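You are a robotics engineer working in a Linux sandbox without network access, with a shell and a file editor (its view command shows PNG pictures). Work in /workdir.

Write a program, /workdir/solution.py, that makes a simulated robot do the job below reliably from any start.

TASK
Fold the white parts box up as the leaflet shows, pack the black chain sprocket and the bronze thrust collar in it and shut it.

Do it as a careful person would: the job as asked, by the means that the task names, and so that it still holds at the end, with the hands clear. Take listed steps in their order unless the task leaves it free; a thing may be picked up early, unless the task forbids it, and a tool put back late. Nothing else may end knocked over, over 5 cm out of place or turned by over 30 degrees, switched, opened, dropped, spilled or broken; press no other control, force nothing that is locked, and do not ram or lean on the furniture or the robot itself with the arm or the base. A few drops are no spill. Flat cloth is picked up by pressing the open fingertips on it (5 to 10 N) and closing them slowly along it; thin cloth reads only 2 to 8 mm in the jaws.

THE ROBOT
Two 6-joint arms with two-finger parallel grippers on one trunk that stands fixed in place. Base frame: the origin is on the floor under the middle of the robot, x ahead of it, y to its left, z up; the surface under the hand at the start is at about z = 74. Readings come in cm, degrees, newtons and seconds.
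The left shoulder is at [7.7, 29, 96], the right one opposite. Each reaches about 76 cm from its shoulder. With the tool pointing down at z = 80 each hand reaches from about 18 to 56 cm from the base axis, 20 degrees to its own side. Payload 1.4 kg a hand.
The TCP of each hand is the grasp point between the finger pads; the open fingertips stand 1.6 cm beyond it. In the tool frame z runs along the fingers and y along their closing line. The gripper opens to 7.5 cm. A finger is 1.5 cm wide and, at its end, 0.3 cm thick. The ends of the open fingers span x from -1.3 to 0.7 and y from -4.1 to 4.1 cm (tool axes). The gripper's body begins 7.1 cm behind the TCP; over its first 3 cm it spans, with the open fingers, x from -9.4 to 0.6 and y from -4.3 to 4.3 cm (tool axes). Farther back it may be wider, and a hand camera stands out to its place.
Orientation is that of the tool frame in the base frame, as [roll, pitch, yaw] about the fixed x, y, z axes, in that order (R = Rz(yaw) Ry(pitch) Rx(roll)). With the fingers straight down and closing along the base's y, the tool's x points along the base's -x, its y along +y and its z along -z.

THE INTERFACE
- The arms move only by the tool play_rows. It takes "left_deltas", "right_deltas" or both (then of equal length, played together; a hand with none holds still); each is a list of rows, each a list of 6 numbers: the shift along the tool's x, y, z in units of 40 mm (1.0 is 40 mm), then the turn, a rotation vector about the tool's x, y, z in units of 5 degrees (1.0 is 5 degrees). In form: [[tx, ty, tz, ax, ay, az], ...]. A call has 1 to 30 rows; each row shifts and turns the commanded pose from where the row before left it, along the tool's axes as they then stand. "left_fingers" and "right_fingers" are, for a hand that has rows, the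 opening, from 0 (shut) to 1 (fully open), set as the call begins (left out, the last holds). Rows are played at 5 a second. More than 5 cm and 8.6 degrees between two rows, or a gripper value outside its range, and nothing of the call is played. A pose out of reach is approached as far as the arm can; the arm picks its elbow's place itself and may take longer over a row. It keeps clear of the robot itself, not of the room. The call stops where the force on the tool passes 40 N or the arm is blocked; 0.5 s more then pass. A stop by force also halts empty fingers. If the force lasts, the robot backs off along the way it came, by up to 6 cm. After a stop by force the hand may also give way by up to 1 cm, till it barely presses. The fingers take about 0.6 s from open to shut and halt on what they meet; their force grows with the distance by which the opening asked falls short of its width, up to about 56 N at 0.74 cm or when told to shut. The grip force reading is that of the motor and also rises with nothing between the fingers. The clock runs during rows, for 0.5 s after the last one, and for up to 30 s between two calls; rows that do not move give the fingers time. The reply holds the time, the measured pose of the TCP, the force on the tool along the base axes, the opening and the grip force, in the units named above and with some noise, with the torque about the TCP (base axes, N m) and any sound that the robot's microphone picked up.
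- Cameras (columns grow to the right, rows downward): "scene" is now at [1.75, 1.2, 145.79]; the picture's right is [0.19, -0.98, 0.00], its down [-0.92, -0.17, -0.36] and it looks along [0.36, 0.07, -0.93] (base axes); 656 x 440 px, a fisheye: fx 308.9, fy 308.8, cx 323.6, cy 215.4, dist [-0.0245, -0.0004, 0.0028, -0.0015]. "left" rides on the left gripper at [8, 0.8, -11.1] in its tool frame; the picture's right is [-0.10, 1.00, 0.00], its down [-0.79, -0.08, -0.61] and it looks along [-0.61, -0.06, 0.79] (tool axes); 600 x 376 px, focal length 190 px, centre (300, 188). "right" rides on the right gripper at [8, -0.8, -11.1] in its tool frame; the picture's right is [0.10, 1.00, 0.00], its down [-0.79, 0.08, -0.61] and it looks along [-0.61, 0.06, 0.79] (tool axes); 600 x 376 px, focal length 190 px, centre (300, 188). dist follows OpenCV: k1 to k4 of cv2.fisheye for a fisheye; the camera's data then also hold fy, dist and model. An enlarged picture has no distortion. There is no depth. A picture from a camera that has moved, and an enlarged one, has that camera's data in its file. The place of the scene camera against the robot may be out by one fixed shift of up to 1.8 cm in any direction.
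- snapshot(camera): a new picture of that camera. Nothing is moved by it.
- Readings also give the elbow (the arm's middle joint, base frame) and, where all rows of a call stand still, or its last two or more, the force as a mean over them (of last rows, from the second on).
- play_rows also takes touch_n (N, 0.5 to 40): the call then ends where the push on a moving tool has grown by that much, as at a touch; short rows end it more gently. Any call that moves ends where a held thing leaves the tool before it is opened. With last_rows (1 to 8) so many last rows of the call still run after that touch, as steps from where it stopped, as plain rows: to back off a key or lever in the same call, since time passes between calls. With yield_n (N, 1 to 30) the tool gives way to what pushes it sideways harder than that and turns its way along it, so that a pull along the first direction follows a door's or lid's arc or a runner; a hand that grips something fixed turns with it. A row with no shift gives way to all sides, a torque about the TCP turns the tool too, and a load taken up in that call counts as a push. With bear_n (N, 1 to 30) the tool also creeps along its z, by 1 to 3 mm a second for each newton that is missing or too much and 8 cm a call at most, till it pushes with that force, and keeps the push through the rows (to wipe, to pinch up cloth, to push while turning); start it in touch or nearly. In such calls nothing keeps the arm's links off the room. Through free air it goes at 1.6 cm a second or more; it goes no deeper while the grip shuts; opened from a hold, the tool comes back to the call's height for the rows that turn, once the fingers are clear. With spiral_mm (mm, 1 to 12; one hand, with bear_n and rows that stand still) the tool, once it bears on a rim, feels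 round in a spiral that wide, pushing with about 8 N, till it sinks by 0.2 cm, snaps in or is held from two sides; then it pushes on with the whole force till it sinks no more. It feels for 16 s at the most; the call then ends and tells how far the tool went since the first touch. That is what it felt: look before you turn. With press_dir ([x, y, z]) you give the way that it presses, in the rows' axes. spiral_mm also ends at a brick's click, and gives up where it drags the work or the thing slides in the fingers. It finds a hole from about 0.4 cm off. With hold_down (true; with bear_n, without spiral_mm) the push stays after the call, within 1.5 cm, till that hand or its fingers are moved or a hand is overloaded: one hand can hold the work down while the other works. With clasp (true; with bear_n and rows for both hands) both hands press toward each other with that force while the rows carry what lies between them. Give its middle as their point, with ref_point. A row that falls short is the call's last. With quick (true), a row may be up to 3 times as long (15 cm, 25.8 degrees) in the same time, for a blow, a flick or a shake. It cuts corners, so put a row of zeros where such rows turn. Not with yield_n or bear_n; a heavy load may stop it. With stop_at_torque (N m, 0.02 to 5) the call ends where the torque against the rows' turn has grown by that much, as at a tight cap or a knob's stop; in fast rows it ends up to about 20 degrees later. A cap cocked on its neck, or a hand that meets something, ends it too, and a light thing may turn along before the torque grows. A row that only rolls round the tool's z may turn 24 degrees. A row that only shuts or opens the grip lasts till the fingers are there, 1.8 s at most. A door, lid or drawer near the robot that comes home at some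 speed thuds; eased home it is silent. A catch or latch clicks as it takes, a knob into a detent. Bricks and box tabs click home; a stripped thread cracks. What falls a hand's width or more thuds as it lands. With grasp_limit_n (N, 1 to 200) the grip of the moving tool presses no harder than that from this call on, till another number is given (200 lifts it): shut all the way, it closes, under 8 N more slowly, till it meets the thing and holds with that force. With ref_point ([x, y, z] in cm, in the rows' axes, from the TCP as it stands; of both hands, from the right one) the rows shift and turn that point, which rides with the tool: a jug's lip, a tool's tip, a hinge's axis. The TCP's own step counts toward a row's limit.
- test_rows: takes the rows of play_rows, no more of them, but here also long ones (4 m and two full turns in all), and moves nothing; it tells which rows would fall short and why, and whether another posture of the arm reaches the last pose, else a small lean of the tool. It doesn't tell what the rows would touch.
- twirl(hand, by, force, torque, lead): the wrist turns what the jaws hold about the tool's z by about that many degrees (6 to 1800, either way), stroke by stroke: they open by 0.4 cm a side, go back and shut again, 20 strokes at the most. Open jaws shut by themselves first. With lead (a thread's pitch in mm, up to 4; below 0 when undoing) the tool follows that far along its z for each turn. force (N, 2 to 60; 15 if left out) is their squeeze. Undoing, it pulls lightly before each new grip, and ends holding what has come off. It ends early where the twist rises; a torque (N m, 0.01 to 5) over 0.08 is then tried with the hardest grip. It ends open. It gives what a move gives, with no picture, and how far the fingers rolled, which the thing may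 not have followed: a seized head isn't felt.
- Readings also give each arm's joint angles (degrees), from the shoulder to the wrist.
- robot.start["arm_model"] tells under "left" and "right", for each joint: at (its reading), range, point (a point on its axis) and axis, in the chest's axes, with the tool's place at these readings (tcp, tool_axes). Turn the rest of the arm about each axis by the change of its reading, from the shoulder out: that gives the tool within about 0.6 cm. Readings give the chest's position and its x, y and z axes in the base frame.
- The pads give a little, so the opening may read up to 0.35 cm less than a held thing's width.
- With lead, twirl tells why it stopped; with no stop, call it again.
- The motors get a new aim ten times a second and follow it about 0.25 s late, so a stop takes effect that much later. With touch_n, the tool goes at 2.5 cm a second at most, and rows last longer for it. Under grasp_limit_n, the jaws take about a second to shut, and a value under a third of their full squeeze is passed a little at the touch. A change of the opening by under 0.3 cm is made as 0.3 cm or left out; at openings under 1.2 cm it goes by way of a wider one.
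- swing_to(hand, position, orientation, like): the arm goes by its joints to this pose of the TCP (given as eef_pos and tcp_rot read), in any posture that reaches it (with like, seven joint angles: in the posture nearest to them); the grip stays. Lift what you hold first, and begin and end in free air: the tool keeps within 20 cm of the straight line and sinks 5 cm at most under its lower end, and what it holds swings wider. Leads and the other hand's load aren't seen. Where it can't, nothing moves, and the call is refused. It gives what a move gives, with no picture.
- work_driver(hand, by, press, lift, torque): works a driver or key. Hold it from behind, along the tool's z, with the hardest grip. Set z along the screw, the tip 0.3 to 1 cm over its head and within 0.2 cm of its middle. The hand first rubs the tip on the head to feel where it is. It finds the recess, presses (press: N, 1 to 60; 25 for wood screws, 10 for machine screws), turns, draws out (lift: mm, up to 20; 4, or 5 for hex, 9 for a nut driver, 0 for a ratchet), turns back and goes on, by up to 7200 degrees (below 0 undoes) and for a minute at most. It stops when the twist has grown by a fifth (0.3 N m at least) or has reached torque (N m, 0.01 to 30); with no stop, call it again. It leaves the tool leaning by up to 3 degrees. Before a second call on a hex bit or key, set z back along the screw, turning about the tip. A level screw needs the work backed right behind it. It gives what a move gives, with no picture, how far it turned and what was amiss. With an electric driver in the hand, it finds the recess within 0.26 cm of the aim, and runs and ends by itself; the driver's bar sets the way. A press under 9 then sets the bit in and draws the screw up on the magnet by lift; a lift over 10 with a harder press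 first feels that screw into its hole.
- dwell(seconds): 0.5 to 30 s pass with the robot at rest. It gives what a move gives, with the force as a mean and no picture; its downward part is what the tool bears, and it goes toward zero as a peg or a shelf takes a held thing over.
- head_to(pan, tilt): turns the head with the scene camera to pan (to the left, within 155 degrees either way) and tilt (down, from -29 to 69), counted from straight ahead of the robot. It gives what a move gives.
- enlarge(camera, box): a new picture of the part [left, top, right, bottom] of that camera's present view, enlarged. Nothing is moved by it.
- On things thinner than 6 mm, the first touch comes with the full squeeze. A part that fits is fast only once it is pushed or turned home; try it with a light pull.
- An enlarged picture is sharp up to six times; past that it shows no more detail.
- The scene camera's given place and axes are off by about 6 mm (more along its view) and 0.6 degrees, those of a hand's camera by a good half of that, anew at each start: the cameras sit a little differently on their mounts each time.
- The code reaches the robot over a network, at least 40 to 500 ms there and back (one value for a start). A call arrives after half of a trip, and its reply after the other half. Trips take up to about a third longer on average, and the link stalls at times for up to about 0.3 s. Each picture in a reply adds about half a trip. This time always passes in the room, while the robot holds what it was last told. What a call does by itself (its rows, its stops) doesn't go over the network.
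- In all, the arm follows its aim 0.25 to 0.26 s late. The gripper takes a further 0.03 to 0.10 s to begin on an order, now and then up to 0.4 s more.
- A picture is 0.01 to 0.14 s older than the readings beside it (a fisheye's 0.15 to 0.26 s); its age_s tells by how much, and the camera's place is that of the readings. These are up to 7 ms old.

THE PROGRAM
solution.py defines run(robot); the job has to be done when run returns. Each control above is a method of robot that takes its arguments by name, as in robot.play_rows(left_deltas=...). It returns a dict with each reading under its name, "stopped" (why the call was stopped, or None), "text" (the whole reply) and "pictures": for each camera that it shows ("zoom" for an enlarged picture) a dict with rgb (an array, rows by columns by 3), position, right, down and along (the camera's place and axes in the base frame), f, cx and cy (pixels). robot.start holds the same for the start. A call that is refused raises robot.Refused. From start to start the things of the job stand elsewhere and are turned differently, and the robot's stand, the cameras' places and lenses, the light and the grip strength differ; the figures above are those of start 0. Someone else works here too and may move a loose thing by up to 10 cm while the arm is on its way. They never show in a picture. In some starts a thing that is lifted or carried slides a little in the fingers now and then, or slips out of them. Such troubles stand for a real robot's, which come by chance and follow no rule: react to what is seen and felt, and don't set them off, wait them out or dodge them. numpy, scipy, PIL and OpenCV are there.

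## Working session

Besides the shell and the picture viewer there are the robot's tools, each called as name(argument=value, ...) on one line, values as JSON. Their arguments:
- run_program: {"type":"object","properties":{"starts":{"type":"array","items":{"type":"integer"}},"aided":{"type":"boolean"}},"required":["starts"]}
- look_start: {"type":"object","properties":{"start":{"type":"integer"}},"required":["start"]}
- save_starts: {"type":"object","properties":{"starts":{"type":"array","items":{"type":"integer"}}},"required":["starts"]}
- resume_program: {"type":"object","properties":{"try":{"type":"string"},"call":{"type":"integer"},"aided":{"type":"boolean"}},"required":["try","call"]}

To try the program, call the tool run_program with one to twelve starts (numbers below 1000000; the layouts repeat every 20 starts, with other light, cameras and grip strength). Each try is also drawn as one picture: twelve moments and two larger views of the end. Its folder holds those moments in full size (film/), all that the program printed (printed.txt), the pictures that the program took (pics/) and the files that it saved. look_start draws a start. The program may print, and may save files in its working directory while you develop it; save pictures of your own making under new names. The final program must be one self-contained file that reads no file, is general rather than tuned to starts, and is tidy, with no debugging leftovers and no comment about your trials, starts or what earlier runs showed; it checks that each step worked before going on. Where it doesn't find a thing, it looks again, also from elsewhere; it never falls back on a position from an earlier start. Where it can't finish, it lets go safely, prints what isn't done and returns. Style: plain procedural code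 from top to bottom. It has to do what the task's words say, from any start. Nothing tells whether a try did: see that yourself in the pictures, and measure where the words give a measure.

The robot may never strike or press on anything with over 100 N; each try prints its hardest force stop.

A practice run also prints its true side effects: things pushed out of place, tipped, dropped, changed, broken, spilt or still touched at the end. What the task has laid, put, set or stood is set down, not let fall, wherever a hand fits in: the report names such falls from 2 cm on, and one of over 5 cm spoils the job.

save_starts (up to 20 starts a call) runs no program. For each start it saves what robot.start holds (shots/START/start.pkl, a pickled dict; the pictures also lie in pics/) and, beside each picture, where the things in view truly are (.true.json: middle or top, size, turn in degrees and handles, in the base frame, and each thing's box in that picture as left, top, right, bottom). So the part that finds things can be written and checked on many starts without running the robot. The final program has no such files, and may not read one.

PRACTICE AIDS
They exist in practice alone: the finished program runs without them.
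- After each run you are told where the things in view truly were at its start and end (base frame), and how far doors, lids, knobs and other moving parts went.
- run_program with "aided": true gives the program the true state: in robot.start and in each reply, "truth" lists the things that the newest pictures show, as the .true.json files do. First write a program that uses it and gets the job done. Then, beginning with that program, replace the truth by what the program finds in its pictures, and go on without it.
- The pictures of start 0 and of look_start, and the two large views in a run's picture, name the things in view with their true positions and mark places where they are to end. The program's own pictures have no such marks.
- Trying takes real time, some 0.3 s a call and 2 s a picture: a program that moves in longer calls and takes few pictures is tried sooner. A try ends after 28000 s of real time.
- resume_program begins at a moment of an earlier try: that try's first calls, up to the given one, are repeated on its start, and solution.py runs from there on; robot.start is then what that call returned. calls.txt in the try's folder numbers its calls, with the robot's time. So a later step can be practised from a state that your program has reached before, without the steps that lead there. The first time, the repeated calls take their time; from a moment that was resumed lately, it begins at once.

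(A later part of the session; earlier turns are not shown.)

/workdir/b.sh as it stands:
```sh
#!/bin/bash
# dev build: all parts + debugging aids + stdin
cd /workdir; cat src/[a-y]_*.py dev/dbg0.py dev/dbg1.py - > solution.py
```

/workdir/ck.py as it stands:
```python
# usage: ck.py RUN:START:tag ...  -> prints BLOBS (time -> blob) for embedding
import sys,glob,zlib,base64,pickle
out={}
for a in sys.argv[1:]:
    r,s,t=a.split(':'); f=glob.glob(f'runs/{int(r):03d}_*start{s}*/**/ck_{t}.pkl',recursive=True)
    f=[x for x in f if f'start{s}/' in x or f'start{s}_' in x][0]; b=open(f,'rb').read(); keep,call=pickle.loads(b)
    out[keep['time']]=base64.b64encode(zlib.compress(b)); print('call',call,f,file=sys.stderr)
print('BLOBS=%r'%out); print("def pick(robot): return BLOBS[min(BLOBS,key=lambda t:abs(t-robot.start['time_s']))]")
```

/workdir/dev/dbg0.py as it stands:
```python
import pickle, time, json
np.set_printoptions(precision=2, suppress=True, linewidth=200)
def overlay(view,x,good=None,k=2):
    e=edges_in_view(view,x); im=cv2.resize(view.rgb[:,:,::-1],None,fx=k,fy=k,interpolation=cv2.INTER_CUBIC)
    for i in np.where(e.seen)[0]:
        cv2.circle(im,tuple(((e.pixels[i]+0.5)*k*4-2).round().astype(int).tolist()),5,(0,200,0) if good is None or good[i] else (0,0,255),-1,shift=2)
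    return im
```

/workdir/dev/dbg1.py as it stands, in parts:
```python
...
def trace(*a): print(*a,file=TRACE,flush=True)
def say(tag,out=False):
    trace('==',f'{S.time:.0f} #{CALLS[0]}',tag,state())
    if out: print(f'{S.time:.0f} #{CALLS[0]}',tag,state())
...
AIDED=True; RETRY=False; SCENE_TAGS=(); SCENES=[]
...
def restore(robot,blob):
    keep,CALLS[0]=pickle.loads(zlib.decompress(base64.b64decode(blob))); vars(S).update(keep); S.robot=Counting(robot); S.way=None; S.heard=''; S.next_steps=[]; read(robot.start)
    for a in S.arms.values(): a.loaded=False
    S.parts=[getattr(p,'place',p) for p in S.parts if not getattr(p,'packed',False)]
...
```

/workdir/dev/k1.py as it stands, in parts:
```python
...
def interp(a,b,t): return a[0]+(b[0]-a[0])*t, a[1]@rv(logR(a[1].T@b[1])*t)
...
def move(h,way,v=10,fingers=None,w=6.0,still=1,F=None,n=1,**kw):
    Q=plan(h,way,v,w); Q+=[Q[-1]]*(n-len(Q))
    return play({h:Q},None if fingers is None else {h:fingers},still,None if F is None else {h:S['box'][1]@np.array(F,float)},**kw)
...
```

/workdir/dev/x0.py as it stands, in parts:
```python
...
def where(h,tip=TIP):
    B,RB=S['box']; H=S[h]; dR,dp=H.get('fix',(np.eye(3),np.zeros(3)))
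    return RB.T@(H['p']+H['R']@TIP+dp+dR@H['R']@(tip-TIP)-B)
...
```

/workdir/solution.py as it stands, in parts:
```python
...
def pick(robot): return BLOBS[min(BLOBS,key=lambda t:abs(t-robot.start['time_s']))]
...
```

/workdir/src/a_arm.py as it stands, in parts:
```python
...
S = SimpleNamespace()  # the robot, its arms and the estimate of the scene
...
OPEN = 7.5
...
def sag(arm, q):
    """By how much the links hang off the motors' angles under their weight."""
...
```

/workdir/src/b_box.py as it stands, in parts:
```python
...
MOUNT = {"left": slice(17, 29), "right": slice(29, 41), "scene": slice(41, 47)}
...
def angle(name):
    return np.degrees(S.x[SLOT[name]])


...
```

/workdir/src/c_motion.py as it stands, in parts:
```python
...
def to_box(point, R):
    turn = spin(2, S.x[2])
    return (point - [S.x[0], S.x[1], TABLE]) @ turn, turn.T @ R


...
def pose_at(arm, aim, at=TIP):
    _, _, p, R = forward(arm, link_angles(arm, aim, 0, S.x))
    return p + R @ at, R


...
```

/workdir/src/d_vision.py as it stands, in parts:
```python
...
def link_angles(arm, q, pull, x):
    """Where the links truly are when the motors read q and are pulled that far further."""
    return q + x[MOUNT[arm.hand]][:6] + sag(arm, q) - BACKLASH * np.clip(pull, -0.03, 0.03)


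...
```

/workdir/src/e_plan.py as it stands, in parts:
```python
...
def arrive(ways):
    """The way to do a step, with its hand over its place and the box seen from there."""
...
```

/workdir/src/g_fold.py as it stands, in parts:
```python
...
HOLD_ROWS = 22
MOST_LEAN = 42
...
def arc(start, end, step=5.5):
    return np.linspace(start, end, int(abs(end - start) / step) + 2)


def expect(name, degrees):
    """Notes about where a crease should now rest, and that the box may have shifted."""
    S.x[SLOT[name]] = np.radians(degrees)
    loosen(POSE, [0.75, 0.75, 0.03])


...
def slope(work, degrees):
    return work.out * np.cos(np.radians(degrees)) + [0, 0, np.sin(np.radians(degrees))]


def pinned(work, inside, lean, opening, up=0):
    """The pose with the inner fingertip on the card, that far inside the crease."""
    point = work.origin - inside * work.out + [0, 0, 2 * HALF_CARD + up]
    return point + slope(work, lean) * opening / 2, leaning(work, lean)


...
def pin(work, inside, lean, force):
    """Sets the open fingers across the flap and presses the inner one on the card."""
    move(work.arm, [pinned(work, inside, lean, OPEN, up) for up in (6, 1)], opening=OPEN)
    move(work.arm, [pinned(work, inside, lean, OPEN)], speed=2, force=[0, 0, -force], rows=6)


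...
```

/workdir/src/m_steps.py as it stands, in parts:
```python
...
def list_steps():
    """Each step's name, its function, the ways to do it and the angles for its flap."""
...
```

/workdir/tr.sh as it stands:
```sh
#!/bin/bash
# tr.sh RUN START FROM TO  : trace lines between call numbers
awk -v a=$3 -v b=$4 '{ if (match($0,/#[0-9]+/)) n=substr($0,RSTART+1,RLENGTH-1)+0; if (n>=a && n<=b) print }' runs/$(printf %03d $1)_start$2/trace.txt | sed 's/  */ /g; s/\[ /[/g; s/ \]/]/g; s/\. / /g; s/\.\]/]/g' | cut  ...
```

```bash
cd /workdir && export OMP_NUM_THREADS=1 && cat > tmp/e_prise.py <<'E'
def prise(work, most):
    arm, start = work.arm, angle(work.name)
    reach = work.length * np.cos(np.radians(start))
    inside, lean = OPEN - 0.55 - reach, np.interp(start, [0, 15], [-5, -1])
    pin(work, inside, lean, 23)
    narrowest = np.cos(np.radians([MOST_LEAN, most - MOST_LEAN])) @ [inside, work.length]
    move(arm, [pinned(work, inside, lean, OPEN - 0.55)], rows=4, opening=narrowest, grasp_limit_n=10)
    gap = max(arm.opening, work.length + 0.5)
    inside = gap - reach
    move(arm, [pinned(work, inside, 4, gap - 0.1)], turn_speed=5)
    for x in arc(4, MOST_LEAN)[1:]:
        move(arm, [pinned(work, inside, x, gap - x / 60)], force=[0, 0, -19])
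        R=to_box(*pose_at(arm,link_angles(arm, arm.q, arm.sent - arm.q, S.x)-S.x[MOUNT[arm.hand]][:6]-sag(arm,arm.q)))[1]
        trace('   lean',round(x),'is',np.degrees(np.arctan2(R[:,2]@work.out,-R[2,2])).round(1),'inner tip',where(arm)-slope(work,x)*arm.opening/2,'outer',where(arm)+slope(work,x)*arm.opening/2)
    move(arm, [pinned(work, inside, 36, OPEN)], opening=OPEN, force=[0, 0, -4], rows=3)
    move(arm, [pinned(work, inside, 15, OPEN, 4)], force=[0, 0, 0])
    expect(work.name, 25)
def run(robot):
    global AIDED; AIDED=False
    restore(robot,pick(robot)); ways=list_steps()[1][2]
    prise(arrive(ways),172); say('end',True)
E
(python3 ck.py 49:1:1; cat tmp/e_prise.py) | ./b.sh
```

```text
call 85 runs/049_start1/ck_1.pkl
```

resume_program(try="049_start1", call=85, aided=true)

```text
start 1: the program crashed; ended at 174 s after 12 calls; force stops 1, the hardest at 40 N; side effects: order box is still touched; order box right side is still touched; picture: runs/059_start1/film.png
truly, at the start (base frame, cm): white parts box middle [43.1, 10.2, 74.1], turned 0.0 degrees; black chain sprocket middle [53.2, -16.7, 74.8], turned -79.0 degrees; white parts box inside top [43.1, 10.4, 74.3], turned 0.0 degrees; bronze thrust collar middle [38.2, -13.8, 74.8], turned 54.0 degrees; white parts box left lid wing middle [33.9, 30.9, 74.1], turned to 0.0 degrees (shut 90.0, open 0.0); white parts box lid flap middle [43.3, 40.0, 74.1], turned to 0.0 degrees (shut 90.0, open 0.0); white parts box lid middle [43.2, 30.5, 74.1], turned to 0.0 degrees (shut 90.0, open 0.0); white parts box left back ear middle [32.8, 20.5, 74.1], turned to 0.0 degrees (shut 90.0, open 0.0); white parts box back wall middle [43.2, 20.6, 74.1], turned to -0.0 degrees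 (shut 90.0, open 0.0); white parts box right lid wing middle [52.5, 30.8, 74.1], turned to 0.0 degrees (shut 90.0, open 0.0); white parts box left side middle [32.7, 10.3, 74.1], turned to -0.0 degrees (shut 90.0, open 0.0); white parts box right back ear middle [53.6, 20.4, 74.1], turned to 0.0 degrees (shut 90.0, open 0.0)
truly, at the end (base frame, cm): white parts box middle [38.4, 20.7, 74.2], turned -1.0 degrees; black chain sprocket middle [49.5, -33.1, 74.8], turned -98.0 degrees; white parts box inside top [38.4, 20.9, 74.3], turned -1.0 degrees; bronze thrust collar middle [39.3, -33.7, 74.8], turned 26.0 degrees; white parts box right side middle [48.8, 20.5, 74.2], turned to 0.0 degrees (shut 90.0, open 0.0); white parts box right back ear middle [49.1, 30.7, 74.2], turned to 0.1 degrees (shut 90.0, open 0.0); white parts box right front ear middle [48.6, 10.2, 74.2], turned to 0.0 degrees (shut 90.0, open 0.0); white parts box back wall middle [38.7, 31.1, 74.2], turned to 0.0 degrees (shut 90.0, open 0.0); white parts box front wall middle [38.2, 10.3, 74.2], turned to 0.0 degrees (shut 90.0, open 0.0); white parts box wall top middle [38.1, 7.2, 74.2], turned to 1.0 degrees (shut 90.0, open 0.0); white parts box left side middle [28.0, 20.9, 74.2], turned to 0.0 degrees (shut 90.0, open 0.0); white parts box inner wall middle [38.1, 4.3, 75.1], turned to 19.2 degrees (shut 90.0, open 0.0); white parts box left back ear middle [28.3, 31.2, 74.2], turned to 0.0 degrees (shut 90.0, open 0.0); white parts box right lid wing middle [48.2, 41.1, 74.2], turned to 0.0 degrees (shut 90.0, open 0.0); white parts box left front ear middle [27.8, 10.7, 74.2], turned to 0.1 degrees (shut 90.0, open 0.0); white parts box lid middle [38.9, 41.0, 74.2], turned to -0.0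 degrees (shut 90.0, open 0.0)
truly, parts that move: white parts box left lid wing turns from 90 (shut) to 0 (open) degrees: 0 at the start, 0 to 0 on the way, 0 at the end; white parts box lid flap turns from 90 (shut) to 0 (open) degrees: 0 at the start, 0 to 0 on the way, 0 at the end; white parts box lid turns from 90 (shut) to 0 (open) degrees: 0 at the start, 0 to 0 on the way, -0 at the end; white parts box left back ear turns from 90 (shut) to 0 (open) degrees: 0 at the start, 0 to 0 on the way, 0 at the end; white parts box back wall turns from 90 (shut) to 0 (open) degrees: -0 at the start, -0 to -0 on the way, 0 at the end; white parts box right lid wing turns from 90 (shut) to 0 (open) degrees: 0 at the start, 0 to 0 on the way, 0 at the end; white parts box left side turns from 90 (shut) to 0 (open) degrees: -0 at the start, -0 to -0 on the way, 0 at the end; white parts box right back ear turns from 90 (shut) to 0 (open) degrees: 0 at the start, 0 to 0.1 on the way, 0.1 at the end
Traceback (most recent call last):
  File "solution.py", line 1817, in run
    prise(arrive(ways),172); say('end',True)
    ~~~~~^^^^^^^^^^^^^^^^^^
  File "solution.py", line 1808, in prise
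    move(arm, [pinned(work, inside, x, gap - x / 60)], force=[0, 0, -19])
    ~~~~^^^^^^^^^^^^^^^^^^^^^^^^^^^^^^^^^^^^^^^^^^^^^^^^^^^^^^^^^^^^^^^^^
  File "solution.py", line 341, in move
    play(arm, aims + aims[-1:] * max(1, int(rows) - len(aims)), at=at, **options)
    ~~~~^^^^^^^^^^^^^^^^^^^^^^^^^^^^^^^^^^^^^^^^^^^^^^^^^^^^^^^^^^^^^^^^^^^^^^^^^
  File "solution.py", line 1723, in play
    if not r: raise err
              ^^^^^^^^^
  File "solution.py", line 1717, in play
    try: r=None; _play(arm,aims,**k); r=True
                 ~~~~~^^^^^^^^^^^^^^
  File "solution.py", line 334, in play
    raise Failed(f"the {arm.hand} hand stopped short: {reply['stopped'] or 'out of reach'}")
<run_path>.Failed: the left hand stopped short: stopped in row 2 (left hand): the force on the tool passed its limit at 40 N (the readings are from after the stop); the commanded pose is now the measured one
```

```bash
cd /workdir; ./tr.sh 59 1 0 200 150 | sed 's/inner=19 //'; ls runs/059_start1 runs/059_start1/pics
```

```text
 >> taken
#86 travel:9 l [9.4 0 10.1] d [-0 0.2 -0.5] F [6 -2 1] op 7.50 g 0 B[38.8, 20.5, 74.2],-2,0
 look 0 #87 l ok=True 125/0.95 dpose [-0.7 1.2] 1.4 {} 0.1s B[38.8, 20.5, 74.2],-2,0
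#88 pin:2 l [9.9 0 1] d [-0 0.2 0.3] F [-1 -0 2] op 7.50 g 0 B[38.8, 20.5, 74.2],-2,0
#89 pin:3 l [9.9 0 -0] d [-0.7 0.3 -0.2] F [-1 1 26] op 7.45 g 0 B[38.8, 20.5, 74.2],-2,0
#90 prise:6 l [9.7 0 -0] d [0.5 0.2 -0.2] F [3 -1 17] op 5.82 g 10 B[38.9, 20.5, 74.1],-2,0
#91 prise:9 l [10.1 0 0.5] d [-0.3 0.3 -0.4] F [6 -1 19] op 5.78 g 8 s+=8 B[38.9, 20.5, 74.1],-2,0
#92 prise:11 l [10 0 0.8] d [-0.8 0.5 -0.4] F [3 -0 16] op 3.89 g 0 B[38.5, 20.6, 74.1],-1,0
 lean 9 is 7.9 inner tip [7.25 0.49 0.09] outer [11.09 0.49 0.73]
#93 prise:11 l [9.9 0 1] d [-1.7 0.6 -0.7] F [3 0 17] op 2.18 g 0 B[38.6, 20.6, 74.1],-1,0
 lean 15 is 11.4 inner tip [7.16 0.56 0] outer [9.27 0.56 0.56]
#94 prise:11 l [9.8 0 1.3] d [-2.4 0.6 -1.1] F [2 0 16] op 0.00 g 3 B[38.6, 20.6, 74.1],-1,0
 lean 20 is 15.4 inner tip [7.35 0.59 0.13] outer [7.35 0.59 0.13]
#95 prise:11 l [9.6 0 1.5] d [-2.6 0.6 -1.5] F [2 1 14] op 0.00 g 3 B[38.6, 20.6, 74.1],-1,0
 lean 26 is 20.1 inner tip [7.08 0.64 0.03] outer [7.08 0.64 0.03]
#96 prise:11 l [9.5 0 1.7] d [-2.5 0.6 -1.7] F [3 1 14] op 0.00 g 3 B[38.6, 20.6, 74.1],-1,0
 lean 31 is 25.3 inner tip [7.02 0.59 0.01] outer [7.02 0.59 0.01]
 >> stopped in row 2 (left hand): the force on the tool passed its limit at 40 N (the readings are from after the stop); the commanded pose is now the
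#97 prise:11 l [7.3 0.5 0.4] d [0 0 0] F [-0 0 1] op 0.00 g 0 STOP B[38.4, 20.7, 74.2],-1,0
runs/059_start1:
calls.txt
film
film.png
pics
printed.txt
solution.py
trace.txt

runs/059_start1/pics:
107_left.json
107_left.png
110_left.json
110_left.png
```

```bash
cd /workdir && export OMP_NUM_THREADS=1 && cat > tmp/e_prise.py <<'E'
def prise(work, most):
    arm, start = work.arm, angle(work.name)
    reach = work.length * np.cos(np.radians(start))
    inside, lean = OPEN - 0.55 - reach, np.interp(start, [0, 15], [-5, -1])
    pin(work, inside, lean, 23)
    narrowest = np.cos(np.radians([MOST_LEAN, most - MOST_LEAN])) @ [inside, work.length]
    move(arm, [pinned(work, inside, lean, OPEN - 0.55)], rows=4, opening=max(narrowest, reach - 0.4), grasp_limit_n=10)
    gap = max(arm.opening, work.length + 0.5)
    inside = gap - reach
    move(arm, [pinned(work, inside, 4, gap - 0.1)], turn_speed=5)
    move(arm, [pinned(work, inside, x, gap - x / 60) for x in arc(4, 22)], force=[0, 0, -19])
    poses = [pinned(work, inside, x, gap - x / 60) for x in arc(22, MOST_LEAN)]
    move(arm, poses, opening=narrowest, grasp_limit_n=10)
    move(arm, poses[-1:], force=[0, 0, -14], rows=HOLD_ROWS)
    move(arm, [pinned(work, inside, 36, OPEN)], opening=OPEN, force=[0, 0, -4], rows=3)
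    move(arm, [pinned(work, inside, 15, OPEN, 4)], force=[0, 0, 0])
    expect(work.name, 25)
def run(robot):
    global AIDED; AIDED=False
    restore(robot,pick(robot)); ways=list_steps()[1][2]
    with suppress(Failed): prise(arrive(ways),172)
    say('end',True)
E
(python3 ck.py 49:1:1; cat tmp/e_prise.py) | ./b.sh
```

```text
call 85 runs/049_start1/ck_1.pkl
```

resume_program(try="049_start1", call=85, aided=true)

```text
start 1: the program ran to its end; ended at 181 s after 11 calls; force stops 0; side effects: none; picture: runs/060_start1/film.png
truly, at the start (base frame, cm): white parts box middle [43.1, 10.2, 74.1], turned 0.0 degrees; black chain sprocket middle [53.2, -16.7, 74.8], turned -79.0 degrees; white parts box inside top [43.1, 10.4, 74.3], turned 0.0 degrees; bronze thrust collar middle [38.2, -13.8, 74.8], turned 54.0 degrees; white parts box left lid wing middle [33.9, 30.9, 74.1], turned to 0.0 degrees (shut 90.0, open 0.0); white parts box lid flap middle [43.3, 40.0, 74.1], turned to 0.0 degrees (shut 90.0, open 0.0); white parts box lid middle [43.2, 30.5, 74.1], turned to 0.0 degrees (shut 90.0, open 0.0); white parts box left back ear middle [32.8, 20.5, 74.1], turned to 0.0 degrees (shut 90.0, open 0.0); white parts box back wall middle [43.2, 20.6, 74.1], turned to -0.0 degrees (shut 90.0, open 0.0); white parts box right lid wing middle [52.5, 30.8, 74.1], turned to 0.0 degrees (shut 90.0, open 0.0); white parts box left side middle [32.7, 10.3, 74.1], turned to -0.0 degrees (shut 90.0, open 0.0); white parts box right back ear middle [53.6, 20.4, 74.1], turned to 0.0 degrees (shut 90.0, open 0.0)
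truly, at the end (base frame, cm): white parts box middle [38.3, 20.5, 74.2], turned -1.0 degrees; black chain sprocket middle [49.5, -33.1, 74.8], turned -98.0 degrees; white parts box inside top [38.3, 20.7, 74.3], turned -1.0 degrees; bronze thrust collar middle [39.3, -33.7, 74.8], turned 26.0 degrees; white parts box right side middle [48.8, 20.3, 74.2], turned to 0.9 degrees (shut 90.0, open 0.0); white parts box right front ear middle [48.6, 10.0, 74.2], turned to 0.0 degrees (shut 90.0, open 0.0); white parts box right back ear middle [48.9, 30.6, 74.2], turned to 0.0 degrees (shut 90.0, open 0.0); white parts box front wall middle [38.2, 10.1, 74.2], turned to 0.0 degrees (shut 90.0, open 0.0); white parts box back wall middle [38.5, 30.9, 74.2], turned to -0.0 degrees (shut 90.0, open 0.0); white parts box wall top middle [38.1, 7.0, 74.2], turned to 1.0 degrees (shut 90.0, open 0.0); white parts box inner wall middle [38.0, 4.1, 75.1], turned to 19.2 degrees (shut 90.0, open 0.0); white parts box right lid wing middle [48.0, 41.0, 74.2], turned to 0.0 degrees (shut 90.0, open 0.0); white parts box left side middle [27.9, 20.7, 74.2], turned to 0.0 degrees (shut 90.0, open 0.0); white parts box lid middle [38.7, 40.8, 74.1], turned to 0.0 degrees (shut 90.0, open 0.0); white parts box left front ear middle [27.8, 10.4, 74.2], turned to 0.1 degrees (shut 90.0, open 0.0); white parts box left back ear middle [28.1, 30.9, 74.2], turned to 0.1 degrees (shut 90.0, open 0.0)
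truly, parts that move: white parts box left lid wing turns from 90 (shut) to 0 (open) degrees: 0 at the start, 0 to 0 on the way, 0 at the end; white parts box lid flap turns from 90 (shut) to 0 (open) degrees: 0 at the start, 0 to 0 on the way, 0 at the end; white parts box lid turns from 90 (shut) to 0 (open) degrees: 0 at the start, -0.2 to 0 on the way, 0 at the end; white parts box left back ear turns from 90 (shut) to 0 (open) degrees: 0 at the start, 0 to 0.1 on the way, 0.1 at the end; white parts box back wall turns from 90 (shut) to 0 (open) degrees: -0 at the start, -0 to 0.1 on the way, -0 at the end; white parts box right lid wing turns from 90 (shut) to 0 (open) degrees: 0 at the start, 0 to 0 on the way, 0 at the end; white parts box left side turns from 90 (shut) to 0 (open) degrees: -0 at the start, -0 to -0 on the way, 0 at the end; white parts box right back ear turns from 90 (shut) to 0 (open) degrees: 0 at the start, 0 to 0 on the way, 0 at the end
181 #96 end inner=19 B[38.3, 20.5, 74.2],-1,0
```

```bash
cd /workdir; ./tr.sh 60 1 0 200 150 | sed 's/inner=19 //'
```

```text
 >> taken
#86 travel:9 l [9.4 0 10.1] d [-0 0.2 -0.5] F [6 -2 1] op 7.50 g 0 B[38.8, 20.5, 74.2],-2,0
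 look 0 #87 l ok=True 124/0.94 dpose [-0.7 1.2] 1.4 {} 0.1s B[38.8, 20.5, 74.2],-2,0
#88 pin:2 l [9.9 0 1] d [-0.1 0.2 0.3] F [-3 0 2] op 7.50 g 0 B[38.8, 20.5, 74.2],-2,0
#89 pin:3 l [9.9 0 -0] d [-0.7 0.3 -0.2] F [-2 1 25] op 7.45 g 0 B[38.8, 20.5, 74.2],-2,0
#90 prise:6 l [9.7 0 -0] d [0.5 0.3 -0.2] F [4 -1 17] op 5.74 g 8 B[38.9, 20.5, 74.1],-2,0
#91 prise:9 l [10.1 0 0.5] d [-0.3 0.3 -0.4] F [6 -1 18] op 5.42 g 7 s+=7 B[38.7, 20.6, 74.1],-2,0
#92 prise:10 l [9.8 0 1.3] d [-0.6 1 -0.4] F [5 0 15] op 5.15 g 0 B[38.3, 20.5, 74.2],-1,0
#93 prise:12 l [9.1 0 2.1] d [-2.3 1.1 -2.3] F [-1 2 22] op 0.00 g 8 B[38.6, 20.6, 74.2],-1,0
#94 prise:13 l [9.1 0 2.1] d [-1.9 1 -2] F [-1 2 16] op 0.00 g 8 B[38.6, 20.6, 74.2],-1,0
#95 prise:14 l [10.2 0 2.5] d [0.3 0.8 0.2] F [-0 1 1] op 7.46 g 0 B[38.6, 20.6, 74.1],-1,0
#96 prise:15 l [10.8 0 5.3] d [0.3 -0 0.2] F [-5 -0 1] op 7.49 g 0 B[38.3, 20.5, 74.2],-1,0
== 181 #96 end B[38.3, 20.5, 74.2],-1,0
PRINT #96 181 #96 end B[38.3, 20.5, 74.2],-1,0
```

```bash
cd /workdir && export OMP_NUM_THREADS=1 && cat > tmp/e_prise.py <<'E'
def prise(work, most):
    arm, start = work.arm, angle(work.name)
    reach = work.length * np.cos(np.radians(start))
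    inside, lean = OPEN - 0.55 - reach, np.interp(start, [0, 15], [-5, -1])
    pin(work, inside, lean, 23)
    narrowest = np.cos(np.radians([MOST_LEAN, most - MOST_LEAN])) @ [inside, work.length]
    move(arm, [pinned(work, inside, lean, OPEN - 0.55)], rows=4, opening=narrowest, grasp_limit_n=10)
    gap = max(arm.opening, work.length + 0.5)
    inside = gap / 2 - (where(arm) - work.origin) @ work.out
    inward = -5 * work.out
    move(arm, [pinned(work, inside, 4, gap - 0.1)], turn_speed=5, force=inward + [0, 0, -21])
    move(arm, [pinned(work, inside, x, gap - x / 60) for x in arc(4, 22)], force=inward + [0, 0, -19])
    poses = [pinned(work, inside, x, gap - x / 60) for x in arc(22, MOST_LEAN)]
    move(arm, poses, force=[0, 0, -18])
    move(arm, poses[-1:], force=[0, 0, -14], rows=HOLD_ROWS)
    move(arm, [pinned(work, inside, 36, OPEN)], opening=OPEN, force=[0, 0, -4], rows=3)
    move(arm, [pinned(work, inside, 15, OPEN, 4)], force=[0, 0, 0])
    expect(work.name, 25)
def run(robot):
    global AIDED; AIDED=False
    restore(robot,pick(robot)); ways=list_steps()[1][2]
    with suppress(Failed): prise(arrive(ways),172)
    say('end',True)
E
(python3 ck.py 49:1:1; cat tmp/e_prise.py) | ./b.sh
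```

```text
call 85 runs/049_start1/ck_1.pkl
```

resume_program(try="049_start1", call=85, aided=true)

```text
start 1: the program ran to its end; ended at 170 s after 8 calls; force stops 1, the hardest at 64 N; side effects: order box is still touched; order box right side is still touched; picture: runs/061_start1/film.png
truly, at the start (base frame, cm): white parts box middle [43.1, 10.2, 74.1], turned 0.0 degrees; black chain sprocket middle [53.2, -16.7, 74.8], turned -79.0 degrees; white parts box inside top [43.1, 10.4, 74.3], turned 0.0 degrees; bronze thrust collar middle [38.2, -13.8, 74.8], turned 54.0 degrees; white parts box left lid wing middle [33.9, 30.9, 74.1], turned to 0.0 degrees (shut 90.0, open 0.0); white parts box lid flap middle [43.3, 40.0, 74.1], turned to 0.0 degrees (shut 90.0, open 0.0); white parts box lid middle [43.2, 30.5, 74.1], turned to 0.0 degrees (shut 90.0, open 0.0); white parts box left back ear middle [32.8, 20.5, 74.1], turned to 0.0 degrees (shut 90.0, open 0.0); white parts box back wall middle [43.2, 20.6, 74.1], turned to -0.0 degrees (shut 90.0, open 0.0); white parts box right lid wing middle [52.5, 30.8, 74.1], turned to 0.0 degrees (shut 90.0, open 0.0); white parts box left side middle [32.7, 10.3, 74.1], turned to -0.0 degrees (shut 90.0, open 0.0); white parts box right back ear middle [53.6, 20.4, 74.1], turned to 0.0 degrees (shut 90.0, open 0.0)
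truly, at the end (base frame, cm): white parts box middle [33.1, 21.0, 74.2], turned -2.0 degrees; black chain sprocket middle [49.5, -33.1, 74.8], turned -98.0 degrees; white parts box inside top [33.1, 21.1, 74.3], turned -2.0 degrees; bronze thrust collar middle [39.3, -33.7, 74.8], turned 26.0 degrees; white parts box right side middle [43.5, 20.7, 74.1], turned to 0.0 degrees (shut 90.0, open 0.0); white parts box right back ear middle [43.8, 30.9, 74.2], turned to 0.2 degrees (shut 90.0, open 0.0); white parts box right front ear middle [43.2, 10.4, 74.2], turned to 0.1 degrees (shut 90.0, open 0.0); white parts box back wall middle [33.4, 31.4, 74.2], turned to 0.0 degrees (shut 90.0, open 0.0); white parts box front wall middle [32.8, 10.5, 74.2], turned to 0.0 degrees (shut 90.0, open 0.0); white parts box wall top middle [32.7, 7.5, 74.2], turned to 1.0 degrees (shut 90.0, open 0.0); white parts box left side middle [22.7, 21.2, 74.2], turned to 0.0 degrees (shut 90.0, open 0.0); white parts box inner wall middle [32.7, 4.6, 75.1], turned to 19.2 degrees (shut 90.0, open 0.0); white parts box right lid wing middle [43.0, 41.4, 74.2], turned to 0.0 degrees (shut 90.0, open 0.0); white parts box left back ear middle [23.0, 31.5, 74.2], turned to 0.1 degrees (shut 90.0, open 0.0); white parts box left front ear middle [22.4, 11.0, 74.2], turned to 0.0 degrees (shut 90.0, open 0.0); white parts box lid middle [33.7, 41.3, 74.2], turned to -0.0 degrees (shut 90.0, open 0.0)
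truly, parts that move: white parts box left lid wing turns from 90 (shut) to 0 (open) degrees: 0 at the start, 0 to 0 on the way, 0 at the end; white parts box lid flap turns from 90 (shut) to 0 (open) degrees: 0 at the start, 0 to 0 on the way, 0 at the end; white parts box lid turns from 90 (shut) to 0 (open) degrees: 0 at the start, -0.1 to 0 on the way, -0 at the end; white parts box left back ear turns from 90 (shut) to 0 (open) degrees: 0 at the start, 0 to 0.1 on the way, 0.1 at the end; white parts box back wall turns from 90 (shut) to 0 (open) degrees: -0 at the start, -0 to 0.1 on the way, 0 at the end; white parts box right lid wing turns from 90 (shut) to 0 (open) degrees: 0 at the start, 0 to 0 on the way, 0 at the end; white parts box left side turns from 90 (shut) to 0 (open) degrees: -0 at the start, -0 to -0 on the way, 0 at the end; white parts box right back ear turns from 90 (shut) to 0 (open) degrees: 0 at the start, 0 to 0.2 on the way, 0.2 at the end
170 #93 end inner=19 B[33.1, 21.0, 74.2],-2,0
```

```bash
cd /workdir; ./tr.sh 61 1 0 200 150 | sed 's/inner=19 //'
```

```text
 >> taken
#86 travel:9 l [9.4 0 10.1] d [0 0.2 -0.5] F [7 -2 1] op 7.50 g 0 B[38.8, 20.5, 74.2],-2,0
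 look 0 #87 l ok=True 128/0.98 dpose [-0.7 1.2] 1.3 {} 0.1s B[38.8, 20.5, 74.2],-2,0
#88 pin:2 l [9.9 0 1] d [-0.1 0.1 0.3] F [-1 -0 2] op 7.50 g 0 B[38.8, 20.5, 74.2],-2,0
#89 pin:3 l [9.9 0 -0] d [-0.7 0.3 -0.2] F [-2 1 25] op 7.45 g 0 B[38.8, 20.5, 74.2],-2,0
#90 prise:6 l [9.7 0 -0] d [0.5 0.2 -0.2] F [3 -1 17] op 5.75 g 9 B[38.9, 20.5, 74.1],-2,0
#91 prise:10 l [10.1 0 0.5] d [-1 0.6 -0.5] F [9 -1 17] op 5.29 g 13 s+=6 B[38.1, 20.5, 74.1],-1,0
#92 prise:11 l [9.8 0 1.3] d [-6.7 0.8 -1.2] F [1 2 29] op 3.28 g 0 B[32.9, 21.0, 74.2],-1,0
 >> stopped in row 6 (left hand): the force on the tool passed its limit at 64 N (the readings are from after the stop); the commanded pose is now the
#93 prise:13 l [2.4 0.5 0.1] d [0 0 0] F [-11 4 31] op 1.30 g 0 STOP B[33.1, 21.0, 74.2],-2,0
== 170 #93 end B[33.1, 21.0, 74.2],-2,0
PRINT #93 170 #93 end B[33.1, 21.0, 74.2],-2,0
```

```bash
cd /workdir && sed -e "s/rows.append((A('pin:3'),.*/rows.append((A('pin:3'),f\"{f[5:-10]:12} {nm:5} F {p['F'][2]:.0f} {c['F'][2]:.0f} {e['F'][2]:.0f} {z['F'][2]:.0f} g {c['g']:.0f} {e['g']:.0f} {z['g']:.0f} op {c['op']:.1f} {e['op']:.1f} => {res}\"))/" tmp/prstat.py > tmp/prstat2.py; python3 tmp/prstat2.py 049 058 | sed 's/_start/:/; s/  */ /g' | grep -v "049:5" | awk 'NF==0{exit} {print}' | sort -k2,2 -s
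```

```text
058:14 flap F 28 21 19 16 g 7 9 5 op 6.2 5.7 => 22
049:0 inner F 28 19 22 23 g 6 7 6 op 5.9 5.7 => 22
049:1 inner F 25 19 19 20 g 11 10 9 op 5.9 5.9 => 19
049:11 inner F 25 21 19 21 g 6 12 7 op 5.8 5.6 => 21
049:12 inner F 27 21 20 18 g 5 8 7 op 6.4 6.3 => 19
049:14 inner F 30 30 24 20 g 7 11 6 op 6.6 5.9 => 19
049:18 inner F 31 28 18 17 g 7 11 4 op 6.7 6.6 => 19
049:3 inner F 25 19 20 14 g 8 10 9 op 5.9 5.7 => 18
049:4 inner F 27 17 20 22 g 7 12 3 op 6.2 6.1 => 18
049:6 inner F 27 20 21 16 g 13 11 7 op 6.0 6.0 => 18
049:8 inner F 25 25 20 19 g 6 11 6 op 5.9 5.6 => 19
049:0 s+ F 28 23 22 -1 g 14 13 0 op 5.8 5.8 => 10
049:1 s+ F 25 17 19 24 g 9 8 0 op 5.8 5.7 => 0
049:1 s+ F 25 18 18 24 g 12 10 0 op 5.8 5.8 => 0
049:1 s+ F 26 18 19 23 g 9 7 0 op 6.0 6.0 => 0
049:1 s+ F 25 17 20 23 g 11 10 0 op 5.9 5.8 => 0
049:1 s+ F 26 19 19 1 g 10 8 0 op 5.7 5.7 => 6
049:11 s+ F 25 19 19 24 g 12 10 0 op 5.8 5.8 => 0
049:11 s+ F 26 19 18 22 g 4 12 0 op 5.7 5.6 => 0
049:11 s+ F 26 17 18 31 g 13 7 9 op 5.3 5.2 => 16
049:12 s+ F 26 20 20 23 g 10 9 0 op 5.8 5.8 => 0
049:12 s+ F 26 19 19 23 g 5 11 0 op 5.6 5.5 => 0
049:12 s+ F 26 20 19 23 g 11 10 0 op 5.5 5.4 => 0
049:12 s+ F 26 20 20 29 g 7 11 7 op 5.2 5.2 => 16
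049:14 s+ F 28 22 21 20 g 12 11 10 op 5.9 5.9 => 22
049:3 s+ F 25 19 17 20 g 1 7 0 op 5.9 5.4 => 2
049:3 s+ F 25 20 18 19 g 11 9 0 op 5.6 5.6 => 8
049:4 s+ F 28 21 20 3 g 16 10 7 op 5.9 5.8 => 20
049:6 s+ F 27 20 21 21 g 10 9 0 op 5.8 5.8 => 8
049:8 s+ F 26 20 21 20 g 9 8 14 op 5.9 5.9 => 22
049:0 s- F 35 30 28 19 g 7 12 16 op 6.6 6.0 => 18
049:1 s- F 30 28 24 19 g 6 12 15 op 6.1 5.9 => 22
049:11 s- F 30 27 24 18 g 7 6 10 op 5.9 5.3 => 22
049:12 s- F 31 28 25 15 g 8 10 0 op 6.8 6.0 => 10
049:14 s- F 34 31 27 20 g 8 8 7 op 6.4 5.9 => 21
049:18 s- F 28 21 20 20 g 7 11 3 op 5.8 5.7 => 22
049:3 s- F 30 27 23 17 g 6 13 0 op 6.3 5.8 => 12
049:4 s- F 32 29 25 19 g 7 10 10 op 6.1 5.7 => 22
049:6 s- F 34 30 27 19 g 7 6 22 op 6.6 5.9 => 22
049:8 s- F 30 24 23 18 g 5 8 7 op 5.9 5.7 => 20
058:14 w+ F 29 21 22 23 g 17 9 0 op 6.1 6.0 => 9
058:14 w- F 37 30 26 16 g 7 12 5 op 6.3 5.4 => 19
```

```bash
cd /workdir; ls; ls src runs | head -120; wc -l src/*.py; cat b.sh
```

```text
b.sh
ck.py
dev
dry.py
mont.py
pics
runs
shots
solution.py
src
src_038
src_039
src_041
src_042
src_048
src_049
start0
tmp
tr.sh
trace.txt
runs:
002_start1
003_start1
004_start1
005_start1
006_start1
007_start19
008_start19
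009_start6
010_start6
011_start6
012_start6
013_start6
014_start6
015_start6
016_start6
017_start6
018_start6
019_start6
020_start6
021_start6
022_start6
023_start0
024_start1
024_start6
025_start0
026_start0
026_start13
027_start0
028_start0
029_start0
030_start0
031_start0
032_start0
033_start0
034_start0
035_start0
035_start3
036_start0
036_start14
036_start18
036_start3
036_start6
037_start0
037_start18
037_start3
037_start6
038_start0
038_start18
038_start3
039_start0
039_start14
039_start18
039_start4
039_start8
040_start18
041_start18
042_start18
043_start18
044_start18
045_start18
046_start18
047_start18
048_start18
049_start0
049_start1
049_start11
049_start12
049_start14
049_start18
049_start19
049_start3
049_start4
049_start5
049_start6
049_start8
050_start14
051_start14
052_start14
053_start14
054_start14
055_start14
056_start14
057_start14
058_start14
059_start1
060_start1
061_start1

src:
a_arm.py
b_box.py
c_motion.py
d_vision.py
e_plan.py
f_look.py
g_fold.py
h_two.py
k_pack.py
l_lid.py
m_steps.py
n_main.py
z_run.py
  135 src/a_arm.py
  100 src/b_box.py
  175 src/c_motion.py
  286 src/d_vision.py
  137 src/e_plan.py
  137 src/f_look.py
  142 src/g_fold.py
  200 src/h_two.py
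  134 src/k_pack.py
  166 src/l_lid.py
   17 src/m_steps.py
   34 src/n_main.py
   19 src/z_run.py
 1682 total
#!/bin/bash
# dev build: all parts + debugging aids + stdin
cd /workdir; cat src/[a-y]_*.py dev/dbg0.py dev/dbg1.py - > solution.py
```

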